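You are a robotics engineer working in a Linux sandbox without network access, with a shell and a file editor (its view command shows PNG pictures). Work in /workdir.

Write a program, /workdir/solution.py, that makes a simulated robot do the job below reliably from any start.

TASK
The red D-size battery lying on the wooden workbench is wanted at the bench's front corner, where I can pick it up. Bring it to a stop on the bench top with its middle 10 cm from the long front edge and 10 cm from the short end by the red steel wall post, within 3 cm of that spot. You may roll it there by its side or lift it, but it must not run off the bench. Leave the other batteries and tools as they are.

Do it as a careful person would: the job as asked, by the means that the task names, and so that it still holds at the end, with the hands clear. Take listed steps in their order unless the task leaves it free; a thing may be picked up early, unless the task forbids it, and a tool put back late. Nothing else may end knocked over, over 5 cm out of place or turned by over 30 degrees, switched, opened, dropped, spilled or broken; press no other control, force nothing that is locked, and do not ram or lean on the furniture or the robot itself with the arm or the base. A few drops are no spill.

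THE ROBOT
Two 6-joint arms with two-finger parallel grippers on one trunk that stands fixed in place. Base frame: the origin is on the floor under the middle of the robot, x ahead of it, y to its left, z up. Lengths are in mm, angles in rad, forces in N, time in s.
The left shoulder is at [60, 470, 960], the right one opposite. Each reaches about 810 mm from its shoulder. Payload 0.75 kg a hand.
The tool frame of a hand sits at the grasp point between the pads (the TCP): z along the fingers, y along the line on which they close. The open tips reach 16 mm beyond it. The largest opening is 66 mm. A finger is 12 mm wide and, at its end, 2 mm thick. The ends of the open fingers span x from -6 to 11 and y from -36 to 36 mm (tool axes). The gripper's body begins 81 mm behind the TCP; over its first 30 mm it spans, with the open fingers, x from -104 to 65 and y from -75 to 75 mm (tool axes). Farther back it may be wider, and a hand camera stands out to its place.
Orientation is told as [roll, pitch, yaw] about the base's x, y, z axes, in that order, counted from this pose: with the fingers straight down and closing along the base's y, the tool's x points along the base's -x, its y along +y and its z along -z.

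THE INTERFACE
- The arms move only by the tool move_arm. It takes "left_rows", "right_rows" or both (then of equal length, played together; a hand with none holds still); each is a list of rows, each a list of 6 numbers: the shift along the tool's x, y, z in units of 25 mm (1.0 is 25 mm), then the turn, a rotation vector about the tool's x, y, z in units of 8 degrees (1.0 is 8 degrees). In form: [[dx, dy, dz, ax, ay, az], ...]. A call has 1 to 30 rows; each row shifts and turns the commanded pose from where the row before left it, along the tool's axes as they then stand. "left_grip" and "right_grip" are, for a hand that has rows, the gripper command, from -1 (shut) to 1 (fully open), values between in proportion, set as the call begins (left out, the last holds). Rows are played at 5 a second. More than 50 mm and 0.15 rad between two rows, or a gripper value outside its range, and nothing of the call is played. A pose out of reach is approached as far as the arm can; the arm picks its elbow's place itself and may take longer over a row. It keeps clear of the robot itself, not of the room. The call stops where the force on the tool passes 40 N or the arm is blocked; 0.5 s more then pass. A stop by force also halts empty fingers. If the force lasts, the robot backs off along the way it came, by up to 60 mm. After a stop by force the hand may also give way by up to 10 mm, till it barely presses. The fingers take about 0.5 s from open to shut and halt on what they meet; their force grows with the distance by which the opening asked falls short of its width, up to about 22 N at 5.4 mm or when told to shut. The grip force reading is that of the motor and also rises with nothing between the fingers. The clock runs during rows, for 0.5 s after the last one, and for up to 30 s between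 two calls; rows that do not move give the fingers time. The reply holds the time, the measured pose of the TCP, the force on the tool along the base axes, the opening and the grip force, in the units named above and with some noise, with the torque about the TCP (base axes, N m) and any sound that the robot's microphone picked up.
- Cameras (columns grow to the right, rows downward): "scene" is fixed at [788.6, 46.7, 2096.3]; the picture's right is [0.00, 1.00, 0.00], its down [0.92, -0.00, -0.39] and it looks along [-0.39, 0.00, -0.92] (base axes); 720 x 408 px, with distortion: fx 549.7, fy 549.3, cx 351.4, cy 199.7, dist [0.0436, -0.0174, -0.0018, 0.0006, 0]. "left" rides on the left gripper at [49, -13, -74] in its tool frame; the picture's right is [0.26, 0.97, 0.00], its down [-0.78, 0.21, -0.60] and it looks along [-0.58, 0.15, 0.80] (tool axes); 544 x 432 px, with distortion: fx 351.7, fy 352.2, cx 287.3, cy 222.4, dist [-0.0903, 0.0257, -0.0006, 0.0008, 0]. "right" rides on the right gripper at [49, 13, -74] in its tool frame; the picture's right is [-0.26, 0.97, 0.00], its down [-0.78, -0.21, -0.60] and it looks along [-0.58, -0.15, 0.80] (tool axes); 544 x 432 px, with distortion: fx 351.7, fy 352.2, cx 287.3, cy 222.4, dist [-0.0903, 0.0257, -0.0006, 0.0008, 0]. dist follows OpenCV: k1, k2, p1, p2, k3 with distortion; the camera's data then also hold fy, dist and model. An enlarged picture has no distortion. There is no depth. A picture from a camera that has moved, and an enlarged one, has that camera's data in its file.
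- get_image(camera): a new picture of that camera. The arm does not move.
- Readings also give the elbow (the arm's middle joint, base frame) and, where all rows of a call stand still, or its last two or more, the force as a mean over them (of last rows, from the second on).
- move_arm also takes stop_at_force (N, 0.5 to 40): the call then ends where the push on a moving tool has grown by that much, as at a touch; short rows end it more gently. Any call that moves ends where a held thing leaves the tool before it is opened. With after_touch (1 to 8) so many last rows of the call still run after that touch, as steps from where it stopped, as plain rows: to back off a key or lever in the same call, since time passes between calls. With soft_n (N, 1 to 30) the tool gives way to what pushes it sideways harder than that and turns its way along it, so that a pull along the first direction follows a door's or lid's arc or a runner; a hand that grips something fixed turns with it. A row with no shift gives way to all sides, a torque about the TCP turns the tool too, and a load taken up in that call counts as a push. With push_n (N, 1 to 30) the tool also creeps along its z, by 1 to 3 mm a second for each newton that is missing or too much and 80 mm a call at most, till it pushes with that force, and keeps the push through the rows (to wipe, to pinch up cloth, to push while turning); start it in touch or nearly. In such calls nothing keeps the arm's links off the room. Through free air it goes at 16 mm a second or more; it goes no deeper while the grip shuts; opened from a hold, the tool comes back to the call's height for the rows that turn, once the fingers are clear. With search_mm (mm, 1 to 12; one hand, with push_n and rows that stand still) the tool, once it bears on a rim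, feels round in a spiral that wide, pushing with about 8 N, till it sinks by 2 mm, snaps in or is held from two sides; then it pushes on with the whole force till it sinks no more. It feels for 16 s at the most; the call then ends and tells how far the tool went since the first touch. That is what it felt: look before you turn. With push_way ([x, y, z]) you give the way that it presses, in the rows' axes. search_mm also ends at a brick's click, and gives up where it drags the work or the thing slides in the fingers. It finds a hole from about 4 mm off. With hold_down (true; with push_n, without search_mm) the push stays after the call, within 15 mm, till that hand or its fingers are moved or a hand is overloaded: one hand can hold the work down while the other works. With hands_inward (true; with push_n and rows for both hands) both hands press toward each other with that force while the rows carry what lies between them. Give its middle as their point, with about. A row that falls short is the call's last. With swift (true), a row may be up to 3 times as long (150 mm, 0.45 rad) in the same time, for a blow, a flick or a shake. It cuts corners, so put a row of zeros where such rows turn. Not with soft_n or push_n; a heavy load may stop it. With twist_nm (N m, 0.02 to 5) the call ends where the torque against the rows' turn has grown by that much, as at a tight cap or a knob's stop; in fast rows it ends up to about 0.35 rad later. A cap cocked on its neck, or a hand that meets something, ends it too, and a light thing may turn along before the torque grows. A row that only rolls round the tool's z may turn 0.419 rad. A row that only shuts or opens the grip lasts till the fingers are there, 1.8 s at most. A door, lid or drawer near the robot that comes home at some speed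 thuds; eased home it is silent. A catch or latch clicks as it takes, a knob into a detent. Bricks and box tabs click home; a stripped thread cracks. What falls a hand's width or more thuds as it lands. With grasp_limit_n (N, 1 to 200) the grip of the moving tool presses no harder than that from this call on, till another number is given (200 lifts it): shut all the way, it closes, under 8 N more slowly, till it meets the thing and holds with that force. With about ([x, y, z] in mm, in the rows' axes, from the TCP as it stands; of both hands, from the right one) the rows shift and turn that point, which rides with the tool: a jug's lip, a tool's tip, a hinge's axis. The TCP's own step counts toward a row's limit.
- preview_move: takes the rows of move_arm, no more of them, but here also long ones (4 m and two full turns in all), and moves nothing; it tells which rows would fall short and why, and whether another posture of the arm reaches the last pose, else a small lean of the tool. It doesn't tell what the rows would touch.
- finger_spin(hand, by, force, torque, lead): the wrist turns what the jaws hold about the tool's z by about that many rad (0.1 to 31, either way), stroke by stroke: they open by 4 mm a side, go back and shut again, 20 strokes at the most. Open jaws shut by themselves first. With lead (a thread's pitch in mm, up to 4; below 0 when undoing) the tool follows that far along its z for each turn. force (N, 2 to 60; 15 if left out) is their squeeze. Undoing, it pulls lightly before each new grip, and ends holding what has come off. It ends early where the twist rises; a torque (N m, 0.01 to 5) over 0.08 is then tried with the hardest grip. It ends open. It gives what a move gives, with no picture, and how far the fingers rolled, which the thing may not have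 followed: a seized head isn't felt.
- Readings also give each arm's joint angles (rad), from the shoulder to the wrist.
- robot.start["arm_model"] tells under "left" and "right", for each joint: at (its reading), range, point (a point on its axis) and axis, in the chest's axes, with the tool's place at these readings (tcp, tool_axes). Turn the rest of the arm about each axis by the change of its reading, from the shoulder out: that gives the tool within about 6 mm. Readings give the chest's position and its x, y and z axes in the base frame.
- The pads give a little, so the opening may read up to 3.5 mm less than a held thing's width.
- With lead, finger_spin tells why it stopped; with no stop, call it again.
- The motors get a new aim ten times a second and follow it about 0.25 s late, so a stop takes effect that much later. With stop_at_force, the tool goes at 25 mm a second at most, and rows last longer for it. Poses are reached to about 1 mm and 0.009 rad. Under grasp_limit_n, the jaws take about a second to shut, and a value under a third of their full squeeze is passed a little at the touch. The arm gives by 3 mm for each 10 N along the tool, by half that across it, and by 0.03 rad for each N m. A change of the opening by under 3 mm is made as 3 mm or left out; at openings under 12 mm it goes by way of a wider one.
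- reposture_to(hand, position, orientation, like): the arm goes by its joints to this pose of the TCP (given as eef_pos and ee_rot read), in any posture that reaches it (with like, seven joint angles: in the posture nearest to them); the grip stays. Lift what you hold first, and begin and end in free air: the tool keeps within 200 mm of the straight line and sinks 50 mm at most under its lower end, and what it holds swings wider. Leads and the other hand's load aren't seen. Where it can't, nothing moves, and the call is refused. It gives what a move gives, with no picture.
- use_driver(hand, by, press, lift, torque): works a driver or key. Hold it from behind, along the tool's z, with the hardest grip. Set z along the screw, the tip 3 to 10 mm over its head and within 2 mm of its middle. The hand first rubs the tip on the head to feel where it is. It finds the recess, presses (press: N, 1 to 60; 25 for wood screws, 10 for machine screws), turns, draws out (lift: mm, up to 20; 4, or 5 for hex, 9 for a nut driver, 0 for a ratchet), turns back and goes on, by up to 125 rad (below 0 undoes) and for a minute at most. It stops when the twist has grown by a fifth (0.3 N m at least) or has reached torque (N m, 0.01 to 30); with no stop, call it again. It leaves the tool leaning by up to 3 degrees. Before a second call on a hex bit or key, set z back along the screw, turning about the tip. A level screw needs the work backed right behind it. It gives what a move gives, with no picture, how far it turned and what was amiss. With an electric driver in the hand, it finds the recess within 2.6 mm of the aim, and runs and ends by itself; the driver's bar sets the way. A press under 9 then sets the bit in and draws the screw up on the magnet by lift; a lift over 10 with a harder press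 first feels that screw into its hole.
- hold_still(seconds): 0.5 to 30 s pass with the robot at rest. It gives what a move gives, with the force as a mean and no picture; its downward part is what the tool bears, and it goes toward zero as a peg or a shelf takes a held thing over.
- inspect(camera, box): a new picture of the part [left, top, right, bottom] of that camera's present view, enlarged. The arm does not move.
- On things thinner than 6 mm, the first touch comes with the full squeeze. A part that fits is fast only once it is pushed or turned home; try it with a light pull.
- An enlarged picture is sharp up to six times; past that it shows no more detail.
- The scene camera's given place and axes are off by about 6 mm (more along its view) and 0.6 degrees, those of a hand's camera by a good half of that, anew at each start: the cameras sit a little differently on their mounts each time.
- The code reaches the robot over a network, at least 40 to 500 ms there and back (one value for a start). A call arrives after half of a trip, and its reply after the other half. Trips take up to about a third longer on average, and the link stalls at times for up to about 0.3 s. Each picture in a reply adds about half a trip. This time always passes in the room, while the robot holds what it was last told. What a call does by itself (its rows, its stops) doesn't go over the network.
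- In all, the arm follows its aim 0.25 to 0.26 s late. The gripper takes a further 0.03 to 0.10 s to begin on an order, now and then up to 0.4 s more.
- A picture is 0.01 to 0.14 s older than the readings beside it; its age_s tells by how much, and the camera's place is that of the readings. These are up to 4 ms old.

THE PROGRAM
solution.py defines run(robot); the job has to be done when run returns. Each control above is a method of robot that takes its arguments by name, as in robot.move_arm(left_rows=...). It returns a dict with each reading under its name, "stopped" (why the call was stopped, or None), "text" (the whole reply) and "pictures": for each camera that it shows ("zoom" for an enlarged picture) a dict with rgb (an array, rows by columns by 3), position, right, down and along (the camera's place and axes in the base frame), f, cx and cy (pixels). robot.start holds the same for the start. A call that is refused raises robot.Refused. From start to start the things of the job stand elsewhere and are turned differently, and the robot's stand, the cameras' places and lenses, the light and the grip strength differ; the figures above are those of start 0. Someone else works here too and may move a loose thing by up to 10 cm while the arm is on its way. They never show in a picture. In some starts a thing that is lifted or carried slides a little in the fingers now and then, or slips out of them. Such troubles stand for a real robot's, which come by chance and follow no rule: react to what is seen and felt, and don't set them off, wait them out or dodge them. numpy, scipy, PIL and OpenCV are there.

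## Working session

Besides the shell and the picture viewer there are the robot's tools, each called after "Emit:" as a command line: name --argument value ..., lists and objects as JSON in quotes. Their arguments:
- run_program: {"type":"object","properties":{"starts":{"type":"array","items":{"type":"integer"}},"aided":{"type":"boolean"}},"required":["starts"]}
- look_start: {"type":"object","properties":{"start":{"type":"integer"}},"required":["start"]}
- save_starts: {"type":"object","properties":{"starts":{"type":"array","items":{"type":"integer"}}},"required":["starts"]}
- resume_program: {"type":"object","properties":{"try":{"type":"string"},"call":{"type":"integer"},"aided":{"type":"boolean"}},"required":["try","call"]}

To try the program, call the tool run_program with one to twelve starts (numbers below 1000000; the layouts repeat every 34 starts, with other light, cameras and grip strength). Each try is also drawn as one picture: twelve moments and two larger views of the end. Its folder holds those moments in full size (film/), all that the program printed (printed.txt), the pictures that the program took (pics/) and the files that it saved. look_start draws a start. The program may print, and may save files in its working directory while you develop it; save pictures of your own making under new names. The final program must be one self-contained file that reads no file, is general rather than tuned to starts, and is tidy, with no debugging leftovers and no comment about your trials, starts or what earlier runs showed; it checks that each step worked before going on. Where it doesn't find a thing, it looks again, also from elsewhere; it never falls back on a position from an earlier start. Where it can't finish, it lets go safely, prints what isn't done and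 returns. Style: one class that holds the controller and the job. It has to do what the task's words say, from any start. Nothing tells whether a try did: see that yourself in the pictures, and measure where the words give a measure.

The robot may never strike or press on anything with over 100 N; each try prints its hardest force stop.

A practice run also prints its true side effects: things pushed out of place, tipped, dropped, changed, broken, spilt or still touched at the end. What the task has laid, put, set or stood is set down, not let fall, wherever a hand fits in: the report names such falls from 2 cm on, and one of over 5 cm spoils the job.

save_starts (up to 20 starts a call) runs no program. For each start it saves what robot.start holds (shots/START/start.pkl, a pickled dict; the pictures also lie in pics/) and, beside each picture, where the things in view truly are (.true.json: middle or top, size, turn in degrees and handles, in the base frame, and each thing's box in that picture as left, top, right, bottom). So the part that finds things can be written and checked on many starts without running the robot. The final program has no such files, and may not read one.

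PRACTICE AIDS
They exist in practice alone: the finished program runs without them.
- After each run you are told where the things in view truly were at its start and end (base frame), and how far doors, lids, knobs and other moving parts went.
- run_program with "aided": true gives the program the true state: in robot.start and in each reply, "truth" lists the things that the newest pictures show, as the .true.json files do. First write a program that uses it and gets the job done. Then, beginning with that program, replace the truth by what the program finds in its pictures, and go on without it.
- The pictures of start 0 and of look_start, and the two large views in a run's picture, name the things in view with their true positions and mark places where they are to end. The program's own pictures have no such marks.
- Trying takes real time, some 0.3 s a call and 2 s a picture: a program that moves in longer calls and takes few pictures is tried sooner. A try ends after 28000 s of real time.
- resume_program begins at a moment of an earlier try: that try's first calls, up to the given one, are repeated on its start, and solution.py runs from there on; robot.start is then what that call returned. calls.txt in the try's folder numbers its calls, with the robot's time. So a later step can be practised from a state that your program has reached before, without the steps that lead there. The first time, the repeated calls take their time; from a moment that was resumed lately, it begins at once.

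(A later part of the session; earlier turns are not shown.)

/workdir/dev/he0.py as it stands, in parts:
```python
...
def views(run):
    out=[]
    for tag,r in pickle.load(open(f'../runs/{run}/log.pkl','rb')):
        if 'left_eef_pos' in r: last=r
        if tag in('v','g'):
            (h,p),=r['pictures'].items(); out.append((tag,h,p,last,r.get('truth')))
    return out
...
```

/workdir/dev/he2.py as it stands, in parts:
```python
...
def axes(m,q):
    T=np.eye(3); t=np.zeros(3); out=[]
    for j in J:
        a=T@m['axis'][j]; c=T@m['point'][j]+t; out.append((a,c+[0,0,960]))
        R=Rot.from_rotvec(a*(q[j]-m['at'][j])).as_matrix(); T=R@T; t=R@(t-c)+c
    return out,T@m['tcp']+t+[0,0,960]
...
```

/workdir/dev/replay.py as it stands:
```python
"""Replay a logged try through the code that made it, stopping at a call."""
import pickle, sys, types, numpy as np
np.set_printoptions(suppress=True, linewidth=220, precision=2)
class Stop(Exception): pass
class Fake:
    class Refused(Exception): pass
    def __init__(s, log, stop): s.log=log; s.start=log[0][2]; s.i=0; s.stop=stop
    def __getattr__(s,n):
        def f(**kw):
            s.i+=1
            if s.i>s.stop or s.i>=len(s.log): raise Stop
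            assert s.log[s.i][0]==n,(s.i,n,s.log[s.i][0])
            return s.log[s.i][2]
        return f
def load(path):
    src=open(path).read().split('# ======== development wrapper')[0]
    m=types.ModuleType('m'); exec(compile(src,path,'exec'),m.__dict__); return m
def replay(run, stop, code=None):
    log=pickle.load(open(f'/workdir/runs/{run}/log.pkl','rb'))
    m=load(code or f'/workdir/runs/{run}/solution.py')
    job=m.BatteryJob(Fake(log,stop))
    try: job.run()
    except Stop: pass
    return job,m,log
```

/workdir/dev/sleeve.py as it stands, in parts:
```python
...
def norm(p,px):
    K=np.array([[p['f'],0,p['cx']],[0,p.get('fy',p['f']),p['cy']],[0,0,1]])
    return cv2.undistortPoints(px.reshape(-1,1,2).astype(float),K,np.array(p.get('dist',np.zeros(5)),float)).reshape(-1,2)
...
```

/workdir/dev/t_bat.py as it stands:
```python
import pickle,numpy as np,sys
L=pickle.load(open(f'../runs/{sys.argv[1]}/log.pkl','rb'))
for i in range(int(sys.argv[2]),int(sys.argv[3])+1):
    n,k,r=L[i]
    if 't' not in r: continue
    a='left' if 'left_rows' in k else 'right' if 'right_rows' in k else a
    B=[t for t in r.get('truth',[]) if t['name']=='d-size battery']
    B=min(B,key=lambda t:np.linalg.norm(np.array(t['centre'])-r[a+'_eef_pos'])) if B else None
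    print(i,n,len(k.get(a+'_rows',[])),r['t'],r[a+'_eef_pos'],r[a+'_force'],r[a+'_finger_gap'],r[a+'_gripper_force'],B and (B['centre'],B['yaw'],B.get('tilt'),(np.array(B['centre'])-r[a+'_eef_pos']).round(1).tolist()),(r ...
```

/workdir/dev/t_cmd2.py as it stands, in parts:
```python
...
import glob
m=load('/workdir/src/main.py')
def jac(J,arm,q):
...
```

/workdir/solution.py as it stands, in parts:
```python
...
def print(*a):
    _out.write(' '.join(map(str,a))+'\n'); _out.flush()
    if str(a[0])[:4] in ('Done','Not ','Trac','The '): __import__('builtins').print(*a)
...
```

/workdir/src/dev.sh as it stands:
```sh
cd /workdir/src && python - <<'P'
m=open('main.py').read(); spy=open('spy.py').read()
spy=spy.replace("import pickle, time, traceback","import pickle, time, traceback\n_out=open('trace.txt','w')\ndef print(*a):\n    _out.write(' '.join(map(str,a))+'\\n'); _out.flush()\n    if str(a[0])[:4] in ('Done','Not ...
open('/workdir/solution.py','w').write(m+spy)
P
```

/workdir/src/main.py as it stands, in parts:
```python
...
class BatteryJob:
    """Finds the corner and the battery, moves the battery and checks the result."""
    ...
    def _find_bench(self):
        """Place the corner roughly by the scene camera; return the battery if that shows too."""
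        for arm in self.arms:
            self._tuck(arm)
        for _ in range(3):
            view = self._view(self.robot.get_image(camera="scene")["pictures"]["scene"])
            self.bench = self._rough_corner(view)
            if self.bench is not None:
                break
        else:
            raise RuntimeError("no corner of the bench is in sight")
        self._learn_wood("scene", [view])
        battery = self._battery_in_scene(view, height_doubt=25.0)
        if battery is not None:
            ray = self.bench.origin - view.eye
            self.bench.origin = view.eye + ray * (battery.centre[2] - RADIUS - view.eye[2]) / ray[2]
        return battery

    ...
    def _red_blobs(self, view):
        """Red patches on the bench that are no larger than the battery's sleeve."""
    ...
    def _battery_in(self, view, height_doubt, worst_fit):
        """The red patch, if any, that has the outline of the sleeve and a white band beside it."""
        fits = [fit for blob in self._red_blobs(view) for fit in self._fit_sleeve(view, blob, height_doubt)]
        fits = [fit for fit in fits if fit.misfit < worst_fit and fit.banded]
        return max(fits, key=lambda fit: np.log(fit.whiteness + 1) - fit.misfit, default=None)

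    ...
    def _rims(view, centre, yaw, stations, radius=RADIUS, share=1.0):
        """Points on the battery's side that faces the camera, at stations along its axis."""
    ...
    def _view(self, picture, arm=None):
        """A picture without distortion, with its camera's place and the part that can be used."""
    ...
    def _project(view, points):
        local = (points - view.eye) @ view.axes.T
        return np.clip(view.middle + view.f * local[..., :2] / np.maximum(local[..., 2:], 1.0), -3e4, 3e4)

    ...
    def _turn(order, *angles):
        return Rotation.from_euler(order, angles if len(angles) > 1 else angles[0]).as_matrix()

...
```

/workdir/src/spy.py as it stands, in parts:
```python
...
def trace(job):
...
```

```bash
cd /workdir && python dev/score.py 019; for s in 9 20 33; do grep -v "_set_gap\|_glide True" runs/019_start$s/trace.txt | cut -c1-200; done; sh src/dev.sh
```

```text
019_start9 yaw 0.0 from [125. 208.] 216 to  [103. 104.] MISS 5 grips 1 ['lT'] calls 62 stops 0 | Done: the battery rests 1 mm from the spot; the hands are cl
019_start20 yaw -45.0 from [157. 266.] 90 to  [157. 266.] MISS 175 grips 0 ['rT'] calls 29 stops 0 | Not done: the battery is not known to lie on the corner spot
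019_start33 yaw -45.0 from [ 75. 323.] 311 to  [104. 103.] MISS 5 grips 3 ['rT', 'lT'] calls 160 stops 1 | Done: the battery rests 2 mm from the spot; the hands are cl
[  3     6s cpu 0.3] _find_bench [217.5  77.5 920. ] 0.0 {'scene': array([0.2, 0.2], dtype=float32)}
[ 24    65s cpu 0.7] _match_grain 551 across 0
[ 24    65s cpu 2.0] _fit_hand left True zero [ 0.   0.1 -0.1 -5.1 -0.   0.6] mount [-5.7  2.1  4.4] [-0.2  0.1 -0. ] shoulder [0. 0. 0.] level 929.8
[ 24    65s cpu 3.0] _measure_corner [211.4  93.2 929.8] -1.5 goal [314.  190.5 929.8]
[ 26    74s cpu 0.2] _battery_in left None
[ 28    77s cpu 0.2] _battery_in left [339.  295.4 946.7] uv [122.2 205.5  16.9] yaw 214 fit 0.31 white 172 truth (array([345., 308., 946.]), -144.0)
[ 28    77s cpu 0.8] _plan left cost 19 gap 66.0 tilt 12 roll -12 skew 0 grip [337.7 297.2 956.9] q [-28.6   2.2 110.   -6.5  57.3 -59.8] place [ 98.7 101.8  27.1] via [123.8  97.3  45.1]
[ 30    80s cpu 0.1] _battery_in left [339.2 295.4 946.5] uv [122.5 205.5  16.7] yaw 214 fit 0.32 white 287 truth (array([345., 308., 946.]), -144.0)
[ 30    80s cpu 0.0] _align_scene [ 0.2  0.  -0.2] -> [0.2 0.  0. ]
[ 30    80s cpu 0.7] _plan left cost 18 gap 66.0 tilt 12 roll 12 skew 0 grip [340.5 293.5 956.9] q [-34.8  16.6  93.1   4.4  81.6 -69.8] place [101.3  98.2  27.1] via [181.3 109.9  45.1]
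[ 32    86s cpu 0.2] _battery_in left [339.3 295.  946.8] uv [122.5 205.1  17.1] yaw 214 fit 0.19 white 304 truth (array([345., 308., 946.]), -144.0)
[ 32    86s cpu 0.8] _plan left cost 13 gap 66.0 tilt 12 roll 12 skew 0 grip [340.5 293.1 956.9] q [-34.9  16.6  93.    4.4  81.6 -69.7] place [101.3  98.2  27.1] via [126.7  93.3  45.1]
[ 34    88s cpu 0.0] _still_there True
[ 55   120s cpu 0.2] _battery_in left [314.2 191.5 946.6] uv [100.2 101.   16.8] yaw 215 fit 0.19 white 288 truth (array([323., 204., 946.]), -143.0)
[ 57   123s cpu 0.2] _battery_in left [314.3 191.5 946.6] uv [100.3 101.   16.8] yaw 215 fit 0.18 white 312 truth (array([323., 204., 946.]), -143.0)
[ 61   132s cpu 0.1] _battery_in scene [320.4 193.8 946.3] uv [106.4 103.4  16.5] yaw 216 fit 0.21 white 299 truth (array([323., 204., 946.]), -143.0)
Done: the battery rests 1 mm from the spot; the hands are clear.
[  4    14s cpu 0.3] _find_bench [234.3 -77.8 920. ] -45.0 {'scene': array([0.2, 0.2], dtype=float32)}
[ 25    75s cpu 0.9] _match_grain 1148 across 0
[ 25    75s cpu 2.7] _fit_hand right True zero [ 0.  -0.5  0.8  1.8  0.5 -0.2] mount [-4.4  3.7 -8.5] [0.1 0.3 0. ] shoulder [0. 0. 0.] level 929.0
[ 25    75s cpu 3.6] _measure_corner [220.3 -84.4 929. ] -44.0 goal [361.7 -81.9 929. ]
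[ 27    85s cpu 0.2] _battery_in right [514.3  -1.9 945.4] uv [154.2 263.6  16.3] yaw 45 fit 0.57 white 314 truth (array([525.,  -8., 946.]), 45.0)
Not done: the battery is not known to lie on the corner spot (neither hand can reach it).
[  3    10s cpu 0.3] _find_bench [236.4 -83.4 920. ] -43.5 {'scene': array([0.2, 0. ], dtype=float32)}
[ 24    66s cpu 0.7] _match_grain 1028 across 0
[ 24    66s cpu 2.4] _fit_hand right True zero [ 0.   0.   0.2  2.1 -1.1  0. ] mount [-0.7  2.3 -0. ] [0.2 0.4 0. ] shoulder [0. 0. 0.] level 928.2
[ 24    66s cpu 3.4] _measure_corner [229.4 -82.8 928.2] -44.0 goal [370.8 -80.3 928.2]
[ 26    76s cpu 0.2] _battery_in right None
[ 28    78s cpu 0.6] _battery_in right [506.9 100.  944.4] uv [ 72.6 324.3  16.1] yaw 265 fit 0.58 white 372 truth (array([508.,  91., 946.]), -94.0)
[ 28    78s cpu 0.5] _plan left cost 208 gap 66.0 tilt 12 roll 12 skew 0 grip [504.6 100.2 955.4] q [-42.2  53.1  35.6   7.2  81.7  52.8] place [ 52.8 170.3  27.1] via [ 40.5 217.2  45.1]
[ 50   137s cpu 2.3] _match_grain 3803 across 2535
[ 50   137s cpu 7.0] _fit_hand left True zero [-1.5  0.4 -0.1  6.5  1.5 -0.8] mount [-7.4  2.1  3.9] [0.1 0.4 0. ] shoulder [-2.1 -2.9 -2.4] level 928.2
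[ 53   153s cpu 0.7] _battery_in left [504.7  98.4 944.4] uv [ 72.2 321.6  16.1] yaw 267 fit 0.24 white 392 truth (array([508.,  91., 946.]), -94.0)
[ 53   153s cpu 0.0] _align_scene [-2.2 -1.7 -0. ] -> [-2.2 -1.7  0. ]
[ 53   153s cpu 0.6] _plan left cost 197 gap 66.0 tilt 12 roll 12 skew 0 grip [502.4  98.5 955.4] q [-42.3  53.1  35.    7.6  82.5  50.6] place [ 52.7 135.2  27.1] via [ 40.2 214.4  45.1]
[ 55   160s cpu 0.2] _battery_in left [505.7  97.8 944.6] uv [ 73.3 321.9  16.4] yaw 266 fit 0.17 white 352 truth (array([508.,  91., 946.]), -94.0)
[ 55   160s cpu 0.6] _plan left cost 156 gap 66.0 tilt 12 roll 12 skew 0 grip [504.1 107.9 955.4] q [-41.4  51.5  38.    7.4  81.1  51.7] place [ 53.5 145.1  27.1] via [ 59.3 236.6  45.1]
[ 57   163s cpu 0.0] _still_there True
[ 78   194s cpu 0.2] _battery_in left None
[ 80   200s cpu 0.3] _battery_in left [365.4 -25.9 944.2] uv [ 58.3 135.5  16. ] yaw 223 fit 0.48 white 420 truth (array([367., -31., 946.]), -139.0)
[ 80   200s cpu 0.8] _plan right cost 46 gap 66.0 tilt 12 roll -12 skew 9 grip [356.3 -31.2 955.4] q [ 60.4  50.   41.1 -11.9  90.8   8.9] place [97.2 89.8 27.1] via [131.9  46.1  45.1]
[ 85   217s cpu 0.2] _battery_in right [365.  -26.  944.5] uv [ 58.1 135.1  16.3] yaw 220 fit 0.27 white 429 truth (array([367., -31., 946.]), -139.0)
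[ 85   217s cpu 0.7] _plan right cost 19 gap 44 tilt 16 roll 12 skew 0 grip [366.4 -27.7 954.7] q [51.7 40.5 58.2 10.3 69.3  9.8] place [102.1  99.8  26.5] via [ 81.2 117.3  44.5]
[ 87   223s cpu 0.2] _battery_in right [365.3 -25.8 943.5] uv [ 58.1 135.4  15.3] yaw 220 fit 0.55 white 390 truth (array([367., -31., 946.]), -139.0)
[ 87   223s cpu 0.8] _plan right cost 14 gap 44 tilt 16 roll 12 skew 0 grip [366.6 -27.4 954.7] q [51.8 40.5 58.1 10.2 69.3 10. ] place [102.1  99.8  26.5] via [ 81.2 117.5  44.5]
[ 91   228s cpu 0.0] _still_there True
   !! 99 stopped in row 5 (right hand): the held thing left the tool; the commanded pose is now the measured one 
[ 99   240s cpu 0.0] _glide False to h=44 err [1.8 1.9 3.6] 0.8 gap 0.0
[102   245s cpu 0.3] _battery_in right None
[104   248s cpu 0.1] _battery_in right None
[106   251s cpu 0.4] _battery_in right [325.2 -22.9 944.2] uv [ 27.3 109.7  15.9] yaw 217 fit 0.45 white 364 truth (array([327., -28., 947.]), -143.0)
[106   251s cpu 1.0] _plan right cost 11 gap 66.0 tilt 12 roll 12 skew 0 grip [326.6 -24.7 955.4] q [54.7 42.5 54.1 11.6 79.9 16.2] place [102.2  99.6  27.1] via [135.3  79.   45.1]
[108   256s cpu 0.2] _battery_in right [324.9 -23.  944. ] uv [ 27.1 109.4  15.8] yaw 218 fit 0.51 white 386 truth (array([327., -28., 947.]), -143.0)
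[108   256s cpu 0.7] _plan right cost 6 gap 66.0 tilt 12 roll 12 skew 0 grip [326.2 -24.8 955.4] q [54.7 42.6 54.  11.6 80.  15.5] place [102.2  99.7  27.1] via [135.1  78.7  45.1]
[110   258s cpu 0.0] _still_there True
[133   294s cpu 0.2] _battery_in right [371.2 -79.5 943.8] uv [ 99.7 101.   15.5] yaw 218 fit 0.40 white 372 truth (array([373., -85., 946.]), -143.0)
[135   296s cpu 0.1] _battery_in right [371.2 -79.4 943.7] uv [ 99.7 101.   15.5] yaw 217 fit 0.41 white 380 truth (array([373., -85., 946.]), -143.0)
[138   303s cpu 0.2] _battery_in scene None
[139   303s cpu 0.0] _battery_in scene None
[141   303s cpu 0.2] _battery_in scene None
[142   303s cpu 0.0] _battery_in scene None
[145   312s cpu 0.2] _battery_in right [371.8 -79.8 943.6] uv [100.4 101.2  15.3] yaw 217 fit 0.89 white 424 truth (array([373., -85., 946.]), -143.0)
[145   312s cpu 0.5] _plan right cost 91 gap 66.0 tilt 12 roll 12 skew 0 grip [373.2 -81.6 955.4] q [46.4 39.4 59.4 12.  79.5  7.4] place [102.2  99.6  27.1] via [208.3  70.5  75.1]
[147   314s cpu 0.1] _battery_in right None
[149   318s cpu 0.4] _battery_in right [371.6 -79.4 943.8] uv [ 99.9 101.2  15.6] yaw 217 fit 0.46 white 343 truth (array([373., -85., 946.]), -143.0)
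[149   318s cpu 0.0] _align_scene [-0.3  0.3  0.3] -> [-2.5 -1.3  0. ]
[151   321s cpu 0.4] _battery_in right [372.1 -79.1 942.3] uv [100.1 101.8  14.1] yaw 216 fit 0.87 white 378 truth (array([373., -85., 946.]), -143.0)
[154   328s cpu 0.2] _battery_in scene None
[155   328s cpu 0.0] _battery_in scene None
[157   328s cpu 0.2] _battery_in scene None
[158   328s cpu 0.4] _battery_in scene None
[159   328s cpu 0.0] _battery_in scene None
Done: the battery rests 2 mm from the spot; the hands are clear.
```

Emit:
run_program --starts '[31,32,1]' --aided true

```text
start 31: the program ran to its end; ended at 144 s after 61 calls; force stops 0; side effects: none; picture: runs/020_start31/film.png
truly, at the start (base frame, mm): d-size battery middle [370.0, 271.0, 946.0], turned 24.0 degrees; battery tester minus contact middle [431.0, 347.0, 957.0], slid to -0.0 (shut 0.0, open 8.0); battery tester middle [470.0, 369.0, 948.0], turned 0.0 degrees; battery tester test button middle [522.0, 399.0, 967.0], slid to -0.0 (shut 0.0, open 4.0); d-size battery middle [370.0, 545.0, 950.0], turned 0.0 degrees; d-size battery middle [370.0, 600.0, 950.0], turned 0.0 degrees; battery tray middle [408.0, 577.0, 937.0], turned -90.0 degrees; d-size battery middle [445.0, 600.0, 950.0], turned 0.0 degrees
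truly, at the end (base frame, mm): d-size battery middle [375.0, 202.0, 946.0], turned 24.0 degrees; battery tester minus contact middle [431.0, 347.0, 957.0], slid to -0.0 (shut 0.0, open 8.0); d-size battery middle [370.0, 545.0, 950.0], turned 0.0 degrees; battery tester middle [470.0, 369.0, 948.0], turned 0.0 degrees; battery tester test button middle [522.0, 399.0, 967.0], slid to -0.0 (shut 0.0, open 4.0); battery tray middle [408.0, 577.0, 937.0], turned -90.0 degrees; d-size battery middle [445.0, 600.0, 950.0], turned 0.0 degrees
truly, parts that move: battery tester minus contact slides from 0 (shut) to 8 (open) mm: -0 at the start, -0 to -0 on the way, -0 at the end; battery tester test button slides from 0 (shut) to 4 (open) mm: -0 at the start, -0 to -0 on the way, -0 at the end; left nail slides from 0 (shut) to 26 (open) mm: 0 at the start, 0 to 0 on the way, 0 at the end
Done: the battery rests 3 mm from the spot; the hands are clear.

start 32: the program ran to its end; ended at 122 s after 58 calls; force stops 0; side effects: none; picture: runs/020_start32/film.png
truly, at the start (base frame, mm): d-size battery middle [320.0, 278.0, 946.0], turned 92.0 degrees; battery tester minus contact middle [385.0, 448.0, 957.0], slid to -0.0 (shut 0.0, open 8.0); battery tester middle [424.0, 470.0, 948.0], turned 0.0 degrees; battery tester test button middle [476.0, 500.0, 967.0], slid to -0.0 (shut 0.0, open 4.0); d-size battery middle [324.0, 646.0, 950.0], turned 0.0 degrees; d-size battery middle [324.0, 701.0, 950.0], turned 0.0 degrees
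truly, at the end (base frame, mm): d-size battery middle [378.0, 201.0, 946.0], turned 92.0 degrees; battery tester middle [424.0, 470.0, 948.0], turned 0.0 degrees; battery tester test button middle [476.0, 500.0, 967.0], slid to -0.0 (shut 0.0, open 4.0); battery tray middle [362.0, 678.0, 937.0], turned -90.0 degrees; d-size battery middle [399.0, 701.0, 950.0], turned 0.0 degrees
truly, parts that move: battery tester minus contact slides from 0 (shut) to 8 (open) mm: -0 at the start, -0 to -0 on the way, -0 at the end; battery tester test button slides from 0 (shut) to 4 (open) mm: -0 at the start, -0 to -0 on the way, -0 at the end; left nail slides from 0 (shut) to 26 (open) mm: 0 at the start, 0 to 0 on the way, 0 at the end
Done: the battery rests 5 mm from the spot; the hands are clear.

start 1: the program ran to its end; ended at 269 s after 95 calls; force stops 0; side effects: none; picture: runs/020_start1/film.png
truly, at the start (base frame, mm): d-size battery middle [493.0, 69.0, 946.0], turned 73.0 degrees; battery tester minus contact middle [529.0, -10.0, 957.0], slid to -0.0 (shut 0.0, open 8.0); battery tester middle [572.0, -22.0, 948.0], turned -45.0 degrees; battery tester test button middle [630.0, -37.0, 967.0], slid to -0.0 (shut 0.0, open 4.0)
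truly, at the end (base frame, mm): d-size battery middle [372.0, -86.0, 946.0], turned -15.0 degrees
truly, parts that move: battery tester minus contact slides from 0 (shut) to 8 (open) mm: -0 at the start, -0 to -0 on the way, -0 at the end; battery tester test button slides from 0 (shut) to 4 (open) mm: -0 at the start, -0 to -0 on the way, -0 at the end; left nail slides from 0 (shut) to 26 (open) mm: 0 at the start, 0 to 0 on the way, 0 at the end; middle nail slides from 0 (shut) to 26 (open) mm: 0 at the start, 0 to 0 on the way, 0 at the end
Done: the battery rests 1 mm from the spot; the hands are clear.
```

```bash
cd /workdir && python dev/score.py 020; for s in 31 1; do grep -v "_set_gap" runs/020_start$s/trace.txt | cut -c1-200; done; cd dev; python t_bat.py 020_start31 42 60
```

```text
020_start1 yaw -45.0 from [ 80. 297.] 118 to  [104. 102.] MISS 4 grips 1 ['rT', 'lT'] calls 96 stops 0 | Done: the battery rests 1 mm from the spot; the hands are cl
020_start31 yaw 0.0 from [100. 171.] 24 to  [105. 102.] MISS 5 grips 1 ['lT'] calls 62 stops 0 | Done: the battery rests 3 mm from the spot; the hands are cl
020_start32 yaw 0.0 from [ 50. 178.] 92 to  [108. 101.] MISS 8 grips 1 ['lT'] calls 59 stops 0 | Done: the battery rests 5 mm from the spot; the hands are cl
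[  4     7s cpu 0.2] _battery_in scene [378.2 268.4 953.5] uv [ 98.7 208.9  33.5] yaw 24 fit 0.14 white 355 truth (array([370., 271., 946.]), 24.0)
[  4     7s cpu 0.6] _find_bench [271.1  58.9 937. ] -1.5 {'scene': array([0.2, 0.2], dtype=float32)}
[ 25    71s cpu 0.7] _match_grain 708 across 0
[ 25    71s cpu 2.0] _fit_hand left True zero [ 0.   0.1  0.2  0.8 -1.6  0.2] mount [-0.1 -0.8  4.1] [-0.1 -0.6  0. ] shoulder [0. 0. 0.] level 929.0
[ 25    71s cpu 2.9] _measure_corner [278.4 103.4 929. ] 0.25 goal [377.9 203.8 929. ]
[ 25    71s cpu 1.0] _plan left cost 4 gap 66.0 tilt 0 roll 0 skew 0 grip [378.2 268.4 949. ] q [-32.4  18.   91.9   0.   70.1 -56.1] place [100. 100.  20.] via [100.3 132.3  38. ]
[ 28    85s cpu 0.2] _battery_in left [376.1 273.8 945.6] uv [ 98.4 170.   16.6] yaw 24 fit 0.22 white 335 truth (array([370., 271., 946.]), 24.0)
[ 28    85s cpu 0.0] _align_scene [-2.1  5.4 -7.8] -> [-2.1  5.4  0. ]
[ 28    85s cpu 1.1] _plan left cost 4 gap 66.0 tilt 0 roll 0 skew 0 grip [376.1 273.8 949. ] q [-31.8  17.2  93.    0.   69.9 -56.1] place [100. 100.  20.] via [ 99.2 135.   38. ]
[ 30    91s cpu 0.1] _battery_in left [376.1 273.6 945.5] uv [ 98.5 169.8  16.5] yaw 25 fit 0.16 white 320 truth (array([370., 271., 946.]), 24.0)
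[ 30    91s cpu 1.0] _plan left cost -1 gap 66.0 tilt 0 roll 0 skew 0 grip [376.1 273.6 949. ] q [-31.8  17.2  92.9   0.   69.9 -56.4] place [100. 100.  20.] via [ 99.2 134.9  38. ]
[ 31    94s cpu 0.0] _glide True to h=58 err [-0.   0.8  0.5] 0.3 gap 65.9
[ 32    94s cpu 0.0] _still_there True
[ 33    97s cpu 0.0] _glide True to h=30 err [ 0.8 -1.2  0.8] 0.2 gap 65.9
[ 34    98s cpu 0.0] _glide True to h=20 err [-0.8 -0.2 -0.5] 0.1 gap 65.9
[ 37   103s cpu 0.0] _glide True to h=38 err [-0.2  0.7 -0.5] 0.2 gap 30.2
[ 39   107s cpu 0.0] _glide True to h=38 err [-0.6 -0.   0.3] 0.4 gap 30.2
[ 40   109s cpu 0.0] _glide True to h=38 err [ 1.6  0.4 -1.6] 0.3 gap 30.2
[ 41   110s cpu 0.0] _glide True to h=32 err [ 0.6 -1.1  2.6] 0.4 gap 30.2
[ 42   112s cpu 0.0] _glide True to h=31 err [-0.1 -0.4  0.2] 0.1 gap 30.2
[ 43   114s cpu 0.0] _glide True to h=27 err [-0.2 -0.4 -0.2] 0.1 gap 29.3
[ 44   116s cpu 0.0] _glide True to h=23 err [-0.2 -0.1  0.1] 0.1 gap 29.3
[ 45   117s cpu 0.0] _glide True to h=19 err [ 0.5 -0.7 -0.2] 0.1 gap 29.3
[ 54   131s cpu 0.0] _glide True to h=69 err [-1.3 -0.2 -3.7] 0.5 gap 65.9
[ 55   131s cpu 0.1] _battery_in left [381.2 204.7 945.4] uv [103.3 100.9  16.4] yaw 25 fit 0.16 white 306 truth (array([375., 202., 946.]), 24.0)
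[ 57   134s cpu 0.2] _battery_in left [381.2 204.7 945.4] uv [103.3 100.9  16.4] yaw 25 fit 0.16 white 309 truth (array([375., 202., 946.]), 24.0)
[ 61   143s cpu 0.1] _battery_in scene [382.2 207.9 945.5] uv [104.3 104.   16.5] yaw 24 fit 0.19 white 371 truth (array([375., 202., 946.]), 24.0)
Done: the battery rests 3 mm from the spot; the hands are clear.
[  4    10s cpu 0.2] _battery_in scene [481.7  78.2 932.7] uv [ 89.6 295.2  12.7] yaw 72 fit 0.17 white 344 truth (array([493.,  69., 946.]), 73.0)
[  4    10s cpu 0.6] _find_bench [210.6 -68.5 916.2] -45.0 {'scene': array([0.1, 0.1], dtype=float32)}
[ 26    75s cpu 0.7] _match_grain 812 across 0
[ 26    75s cpu 2.2] _fit_hand right True zero [ 0.  -0.1  0.   1.   0.1  2.7] mount [-1.6 -0.1  2.8] [-0.1 -0.1  0.1] shoulder [0. 0. 0.] level 930.6
[ 26    75s cpu 3.1] _measure_corner [227.6 -83.3 930.6] -44.75 goal [369.  -82.7 930.6]
[ 26    75s cpu 0.9] _plan left cost 36 gap 44 tilt 38 roll 0 skew 0 grip [481.7  78.2 953.9] q [-30.9  51.   46.9 -38.2  75.6  84.4] place [100.  100.   23.4] via [ 53.5 245.3  41.4]
[ 48   149s cpu 2.3] _match_grain 3936 across 2409
[ 48   149s cpu 6.9] _fit_hand left True zero [-0.2 -0.1  0.2  1.7 -1.5  2.1] mount [-1.   0.6  2.2] [0.2 0.1 0.1] shoulder [-10.6  -0.9   0. ] level 930.6
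[ 51   164s cpu 0.3] _battery_in left [490.   72.9 946.7] uv [ 76.4 295.6  16.2] yaw 74 fit 0.27 white 301 truth (array([493.,  69., 946.]), 73.0)
[ 51   164s cpu 0.0] _align_scene [ 8.3 -5.4 14. ] -> [ 8.3 -5.4  0. ]
[ 51   164s cpu 0.8] _plan left cost 24 gap 66.0 tilt 45 roll 0 skew 0 grip [490.   72.9 953.6] q [-28.5  54.4  43.8 -45.5  75.3  87. ] place [100.  100.   23.1] via [ 63.2 247.4  41.1]
[ 54   176s cpu 0.2] _battery_in left None
[ 57   186s cpu 0.4] _battery_in left None
[ 59   190s cpu 0.5] _battery_in left [532.4 160.7 946.9] uv [ 44.7 387.9  16.3] yaw 72 fit 0.22 white 275 truth (array([536., 157., 947.]), 72.0)
[ 59   190s cpu 0.9] _plan left cost 71 gap 66.0 tilt 45 roll 0 skew -32 grip [532.4 160.7 953.6] q [-46.8  55.2  42.5  45.4  82.6 -93.4] place [100.  100.   23.1] via [ 57.4 339.5  41.1]
[ 62   202s cpu 0.2] _battery_in left [533.4 163.2 946.4] uv [ 43.6 390.3  15.9] yaw 73 fit 0.39 white 295 truth (array([536., 157., 947.]), 72.0)
[ 62   202s cpu 0.9] _plan left cost 67 gap 66.0 tilt 45 roll 0 skew -32 grip [533.4 163.2 953.6] q [-46.6  55.4  42.1  45.4  83.1 -93.6] place [100.  100.   23.1] via [ 56.3 342.   41.1]
[ 63   205s cpu 0.0] _glide True to h=61 err [ 0.5 -1.1  1.1] 0.4 gap 65.9
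[ 64   205s cpu 0.0] _still_there True
[ 65   208s cpu 0.0] _glide True to h=33 err [-0.1  1.   1. ] 0.4 gap 65.9
[ 66   210s cpu 0.0] _glide True to h=23 err [-0.7 -0.3 -0.8] 0.4 gap 65.9
[ 69   214s cpu 0.0] _glide True to h=41 err [-0.   0.  -3.8] 0.7 gap 32.1
[ 72   220s cpu 0.0] _glide True to h=41 err [ 0.5 -0.9 -1.3] 0.1 gap 32.1
[ 74   228s cpu 0.0] _glide True to h=41 err [ 0.5 -0.1  0.6] 0.4 gap 32.1
[ 75   230s cpu 0.0] _glide True to h=38 err [-0.7 -0.9  1.6] 0.4 gap 32.1
[ 76   232s cpu 0.0] _glide True to h=35 err [-0.5 -0.6 -1.6] 0.4 gap 32.1
[ 77   233s cpu 0.0] _glide True to h=30 err [ 0.2 -0.3 -1.2] 0.1 gap 32.1
[ 78   235s cpu 0.0] _glide True to h=24 err [0.  0.5 2.1] 0.3 gap 32.1
[ 79   236s cpu 0.0] _glide True to h=22 err [-0.1  0.2 -1.3] 0.1 gap 32.1
[ 88   251s cpu 0.0] _glide True to h=68 err [ 0.9 -0.1  5.3] 0.2 gap 65.9
[ 89   251s cpu 0.4] _battery_in left [369.6 -83.9 946.5] uv [101.2  99.6  16. ] yaw 345 fit 0.33 white 287 truth (array([372., -86., 946.]), -15.0)
[ 91   254s cpu 0.4] _battery_in left [369.9 -83.9 946.4] uv [101.4  99.7  15.9] yaw 345 fit 0.36 white 287 truth (array([372., -86., 946.]), -15.0)
[ 95   267s cpu 0.1] _battery_in scene [363.1 -76.5 947. ] uv [ 91.4 100.2  16.5] yaw 345 fit 0.31 white 326 truth (array([372., -86., 946.]), -15.0)
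Done: the battery rests 1 mm from the spot; the hands are clear.
42 move_arm 4 112.2 [374.3, 204.8, 962.2] [2.3, -2.7, 6.2] 30.2 23.7 ([374.0, 201.0, 959.0], 24.0, 0, [-0.3, -3.8, -3.2])  
43 move_arm 4 113.9 [374.2, 204.8, 958.0] [2.5, -1.8, 6.4] 29.3 21.4 ([374.0, 202.0, 957.0], 24.0, 3, [-0.2, -2.8, -1.0])  
44 move_arm 4 115.5 [374.3, 205.1, 954.1] [1.1, -2.8, 6.2] 29.3 21.1 ([374.0, 202.0, 953.0], 24.0, 3, [-0.3, -3.1, -1.1])  
45 move_arm 4 117.2 [375.0, 204.5, 949.9] [2.0, -2.2, 5.8] 29.3 21.6 ([375.0, 201.0, 949.0], 24.0, 3, [0.0, -3.5, -0.9])  
46 move_arm 2 119.1 [375.5, 204.6, 950.0] [0.4, 0.0, -0.5] 34.4 0.0 ([375.0, 202.0, 946.0], 24.0, 15, [-0.5, -2.6, -4.0])  
47 move_arm 2 120.3 [375.4, 204.5, 950.0] [-0.1, 1.0, 0.0] 37.2 0.0 ([375.0, 202.0, 946.0], 24.0, 15, [-0.4, -2.5, -4.0])  
48 move_arm 2 121.6 [375.7, 204.9, 950.0] [-0.3, 0.1, -0.8] 41.2 0.1 ([375.0, 202.0, 946.0], 24.0, 15, [-0.7, -2.9, -4.0])  
49 move_arm 2 122.9 [375.0, 204.1, 950.0] [-1.1, -0.2, -1.5] 44.3 0.1 ([375.0, 202.0, 946.0], 24.0, 15, [0.0, -2.1, -4.0])  
50 move_arm 2 124.1 [375.3, 204.5, 950.0] [-0.5, 0.8, 0.3] 48.3 0.0 ([375.0, 202.0, 946.0], 24.0, 15, [-0.3, -2.5, -4.0])  
51 move_arm 2 125.4 [375.7, 204.9, 950.0] [-0.8, 0.8, -0.5] 52.2 0.0 ([375.0, 202.0, 946.0], 24.0, 15, [-0.7, -2.9, -4.0])  
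52 move_arm 2 126.9 [375.3, 204.6, 950.0] [-0.6, 1.4, -1.3] 65.9 0.1 ([375.0, 202.0, 946.0], 24.0, 15, [-0.3, -2.6, -4.0])  
53 hold_still 0 128.3 [375.3, 204.6, 950.0] [0.5, 0.7, -1.0] 65.9 0.2 ([375.0, 202.0, 946.0], 24.0, 15, [-0.3, -2.6, -4.0])  
54 move_arm 10 131.2 [373.5, 204.6, 996.4] [-0.4, 0.4, -9.2] 65.9 0.0 ([375.0, 202.0, 946.0], 24.0, 15, [1.5, -2.6, -50.4])  
56 hold_still 0 134.1 [373.5, 204.7, 996.8] [0.3, -1.0, -9.3] 65.9 0.1 ([375.0, 202.0, 946.0], 24.0, 15, [1.5, -2.7, -50.8])  
58 move_arm 30 141.7 [211.2, 342.2, 1133.6] [8.6, -6.9, 9.2] 65.9 0.0 ([375.0, 202.0, 946.0], 24.0, 15, [163.8, -140.2, -187.6])  
59 move_arm 2 143.0 [207.5, 343.8, 1131.1] [9.5, -5.6, 8.1] 65.9 0.0 ([375.0, 202.0, 946.0], 24.0, 15, [167.5, -141.8, -185.1])  
```

```bash
cd /workdir/dev && python t_bat.py 019_start33 92 103; python - <<'P'
from replay import *
import cv2
job,m,log=replay('019_start33',137,code='/workdir/runs/019_start33/solution.py') if False else (None,load('/workdir/src/main.py'),pickle.load(open('/workdir/runs/019_start33/log.pkl','rb')))
print([(i,log[i][0],log[i][1]) for i in range(136,143) if log[i][0]!='move_arm'])
ims=[cv2.resize(np.asarray(p['rgb'],np.uint8),(640,363)) for i in (137,138,139,147) for p in log[i][2]['pictures'].values()]
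cv2.imwrite('s33.png',np.vstack([np.hstack(ims[:2]),np.hstack(ims[2:])])[...,::-1])
P
```

```text
92 move_arm 7 230.3 [369.9, -35.2, 967.6] [1.0, -0.1, 6.2] 44.0 0.1 ([367.0, -31.0, 946.0], -139.0, 15, [-2.9, 4.2, -21.6])  
93 move_arm 2 231.4 [370.7, -36.3, 963.7] [3.3, 3.9, 7.3] 44.0 0.0 ([367.0, -31.0, 946.0], -139.0, 15, [-3.7, 5.3, -17.7])  
94 move_arm 5 233.0 [369.4, -34.3, 952.5] [3.4, 3.0, 6.9] 44.0 0.1 ([367.0, -31.0, 946.0], -139.0, 15, [-2.4, 3.3, -6.5])  
95 move_arm 2 234.2 [369.5, -34.1, 952.0] [8.1, 9.2, 13.1] 32.1 33.3 ([368.0, -32.0, 946.0], -139.0, 15, [-1.5, 2.1, -6.0])  
96 move_arm 4 235.6 [369.2, -34.9, 965.2] [3.2, 3.8, -9.1] 32.1 33.3 ([367.0, -32.0, 959.0], -139.0, 15, [-2.2, 2.9, -6.2])  
97 move_arm 2 236.7 [370.4, -35.3, 972.4] [2.6, 2.2, -9.5] 32.1 32.2 ([368.0, -33.0, 966.0], -139.0, 15, [-2.4, 2.3, -6.4])  
98 move_arm 5 238.3 [370.7, -59.7, 973.6] [13.4, 17.2, -0.3] 32.1 32.8 ([369.0, -57.0, 968.0], -139.0, 15, [-1.7, 2.7, -5.6])  
99 move_arm 5 240.5 [376.5, -86.8, 975.5] [0.6, 1.5, -0.7] 0.0 26.4 ([328.0, -29.0, 947.0], -143.0, 141, [-48.5, 57.8, -28.5]) stopped in row 5 (right hand): the held thing left the tool; the comma 
100 move_arm 10 243.2 [375.7, -101.6, 1020.5] [-0.7, 1.3, -10.0] 0.0 25.8 ([327.0, -28.0, 947.0], -143.0, 136, [-48.7, 73.6, -73.5])  
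101 move_arm 2 244.6 [376.1, -101.9, 1022.3] [6.2, 6.9, -3.0] 65.8 0.1 ([327.0, -28.0, 947.0], -143.0, 136, [-49.1, 73.9, -75.3])  
103 move_arm 13 248.3 [371.7, -96.3, 1045.4] [-14.2, -18.2, -10.5] 65.8 0.0 ([327.0, -28.0, 947.0], -143.0, 136, [-44.7, 68.3, -98.4])  
[(137, 'get_image', {'camera': 'scene'}), (138, 'inspect', {'camera': 'scene', 'box': [264, 138, 384, 206]}), (139, 'inspect', {'camera': 'scene', 'box': [13, 280, 133, 348]}), (140, 'get_image', {'camera': 'scene'}), (141, 'inspect', {'camera': 'scene', 'box': [264, 138, 384, 206]}), (142, 'inspect', {'camera': 'scene', 'box': [13, 280, 133, 348]})]
```

View /workdir/dev/s33.png

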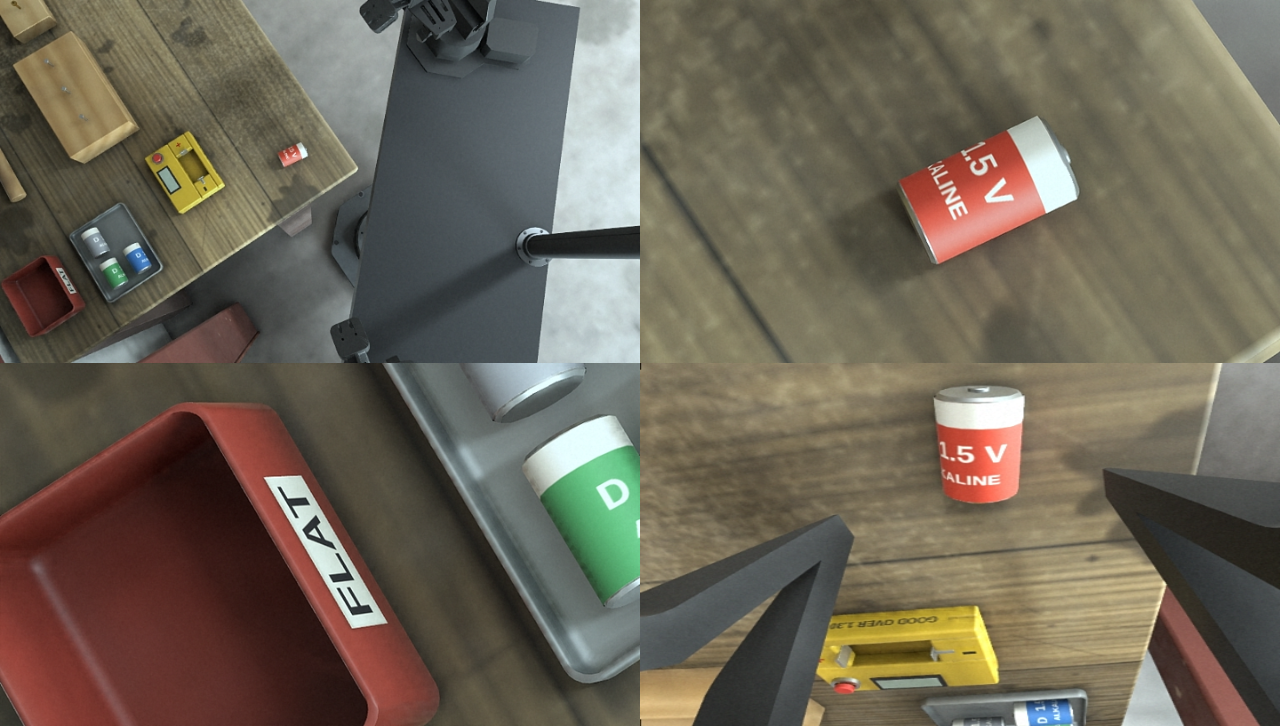

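```bash
cd /workdir/dev && cat > t_det.py <<'P'
"""Detection on all logged pictures with truth: zooms and hand views."""
from replay import *
import glob,re,cv2,multiprocessing as mp
from types import SimpleNamespace as Record
m=load(sys.argv[1])
def one(d):
    try: L=pickle.load(open(d+'/log.pkl','rb')); tr=open(d+'/trace.txt').read()
    except Exception: return []
    J=m.BatteryJob(Record(start=L[0][2])); out=[]
    g=re.search(r'_measure_corner \[(.*?)\] (\S+)',tr)
    if not g: return []
    J.bench=Record(origin=np.r_[np.array(g.group(1).split(),float)[:2],930.],axes=J._turn('Z',np.radians(float(g.group(2)))))
    looked={int(x) for x in re.findall(r'\[\s*(\d+) .*_battery_in ',tr)}
    for i in sorted(looked):
        n,k,r=L[i]
        if 'pictures' not in r or not r['pictures']: continue
        cam,p=list(r['pictures'].items())[0]
        T=[t for t in r.get('truth',[]) if t['name']=='d-size battery' and 940<t['centre'][2]<948]
        v=J._view(p,None)
        vis=False
        if T:
            c=np.array(T[0]['centre']); y=np.radians(T[0]['yaw'])
            px=J._project(v,J._rims(v,c,y,(-30,24))); H,W=v.clear.shape
            vis=(px.min()>6 and px[:,0].max()<W-6 and px[:,1].max()<H-6)
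        b=J._battery_in(v,3.0 if cam!='zoom' else 10.,9)
        out.append((d[8:],i,cam,bool(vis),None if b is None else (b.misfit,float(np.linalg.norm((b.centre-c)[:2])) if T else 999,(np.degrees(b.yaw-y)+180)%360-180 if T else 999)))
    return out
if __name__=='__main__':
    with mp.Pool() as p: R=sum(p.map(one,sorted(glob.glob('../runs/01[0345789]*')+glob.glob('../runs/020*'))),[])
    pickle.dump(R,open(sys.argv[2],'wb'))
    for z in (True,False):
        S=[r for r in R if (r[2]=='zoom')==z and r[3]]
        F=np.array([r[4][0] if r[4] else 9 for r in S])
        print('zoom' if z else 'hand',len(S),'misfit pct',np.percentile(F,[50,75,90,95,99]),'>0.9',(F>.9).sum())
        for r in S:
            if not r[4] or r[4][0]>.75 or abs(r[4][2])>8: print('  ',r[:3],r[4] and np.round(r[4],2))
    print('not wholly in view but fitted <1.3:'); 
    for r in R:
        if not r[3] and r[4] and r[4][0]<1.3: print('  ',r[:3],np.round(r[4],2))
P
time OMP_NUM_THREADS=1 python t_det.py ../src/main.py det0.pkl
```

```text
zoom 80 misfit pct [0.17 0.2  0.24 0.44 2.42] >0.9 4
   ('019_start33', 138, 'zoom') [ 2.38 16.2  -0.05]
   ('019_start33', 141, 'zoom') [ 2.37 16.46  0.03]
   ('019_start33', 154, 'zoom') [ 2.42 18.51 -2.78]
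   ('019_start33', 157, 'zoom') [ 2.44 20.13 -3.99]
hand 190 misfit pct [0.35 0.45 0.69 1.02 1.69] >0.9 12
   ('010_start3', 55, 'left') [  1.79 161.3   18.67]
   ('013_start29', 32, 'right') [ 0.84 20.48 -4.47]
   ('014_start8', 56, 'right') [1.   0.81 0.65]
   ('015_start18', 30, 'right') [ 1.09 14.02 -3.63]
   ('015_start18', 60, 'right') [ 1.08 15.94 -3.39]
   ('017_start24', 31, 'right') [ 0.81  2.88 -3.08]
   ('017_start24', 33, 'right') [ 0.99 13.19 -2.22]
   ('017_start24', 90, 'left') [ 1.32 42.88  3.14]
   ('017_start32', 28, 'left') [1.46 9.28 0.88]
   ('017_start32', 61, 'left') [1.49 9.36 1.21]
   ('017_start33', 75, 'left') [ 0.8  12.59  1.93]
   ('017_start33', 77, 'left') [ 0.78 12.69  1.85]
   ('019_start33', 26, 'right') [  2.23 159.11  -7.59]
   ('019_start33', 78, 'left') [ 1.04 31.1   1.9 ]
   ('019_start33', 104, 'right') [ 1.68 21.87  0.66]
   ('019_start33', 147, 'right') [ 1.12  9.46 -0.21]
   ('019_start33', 151, 'right') [ 0.82  9.26 -0.73]
not wholly in view but fitted <1.3:
   ('010_start17', 44, 'right') [ 0.29 10.07  3.72]
   ('013_start16', 56, 'left') [ 0.27 10.37  0.88]
   ('013_start29', 43, 'right') [ 0.7  15.65 -4.43]
   ('014_start10', 61, 'left') [ 0.42 10.11  1.28]
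   ('015_start22', 58, 'left') [0.25 3.94 0.34]
   ('017_start25', 55, 'left') [0.17 3.93 0.34]
   ('017_start31', 36, 'left') [ 0.45  5.46 -0.94]
   ('019_start33', 145, 'right') [ 0.9   8.53 -0.15]
   ('019_start9', 28, 'left') [ 0.32 10.41 -2.48]
real	0m46.956s
user	1m21.697s
sys	0m1.659s
```

```bash
cd /workdir/dev && cat > t_mask.py <<'P'
from replay import *
import re,cv2
from types import SimpleNamespace as Record
m=load(sys.argv[1]); tiles=[]
for d,i in [('019_start33',138),('019_start33',154),('019_start33',147),('019_start33',104),('017_start32',28),('017_start24',90),('015_start18',30),('014_start8',56),('013_start29',32),('017_start24',33),('019_start33',78),('017_start33',75)]:
    L=pickle.load(open(f'../runs/{d}/log.pkl','rb')); tr=open(f'../runs/{d}/trace.txt').read()
    J=m.BatteryJob(Record(start=L[0][2])); g=re.search(r'_measure_corner \[(.*?)\] (\S+)',tr)
    J.bench=Record(origin=np.r_[np.array(g.group(1).split(),float)[:2],930.],axes=J._turn('Z',np.radians(float(g.group(2)))))
    r=L[i][2]; v=J._view(list(r['pictures'].values())[0],None)
    c=np.array([t for t in r['truth'] if t['name']=='d-size battery' and 940<t['centre'][2]<948][0]['centre'])
    im=cv2.resize(v.rgb.astype(np.uint8),None,fx=2,fy=2)
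    for b in J._red_blobs(v):
        cs,_=cv2.findContours(cv2.resize(b.mask,None,fx=2,fy=2,interpolation=0),cv2.RETR_LIST,cv2.CHAIN_APPROX_NONE); cv2.drawContours(im,cs,-1,(0,255,0),1)
    p=J._project(v,c)*2; h=int(2*52*v.f/((c-v.eye)@v.axes[2]))
    tiles.append(cv2.resize(cv2.getRectSubPix(im,(2*h,2*h),tuple(map(float,p))),(300,300)))
cv2.imwrite('masks.png',np.vstack([np.hstack(tiles[k:k+4]) for k in (0,4,8)])[...,::-1])
P
python t_mask.py ../src/main.py
```

```text
(no output)
```

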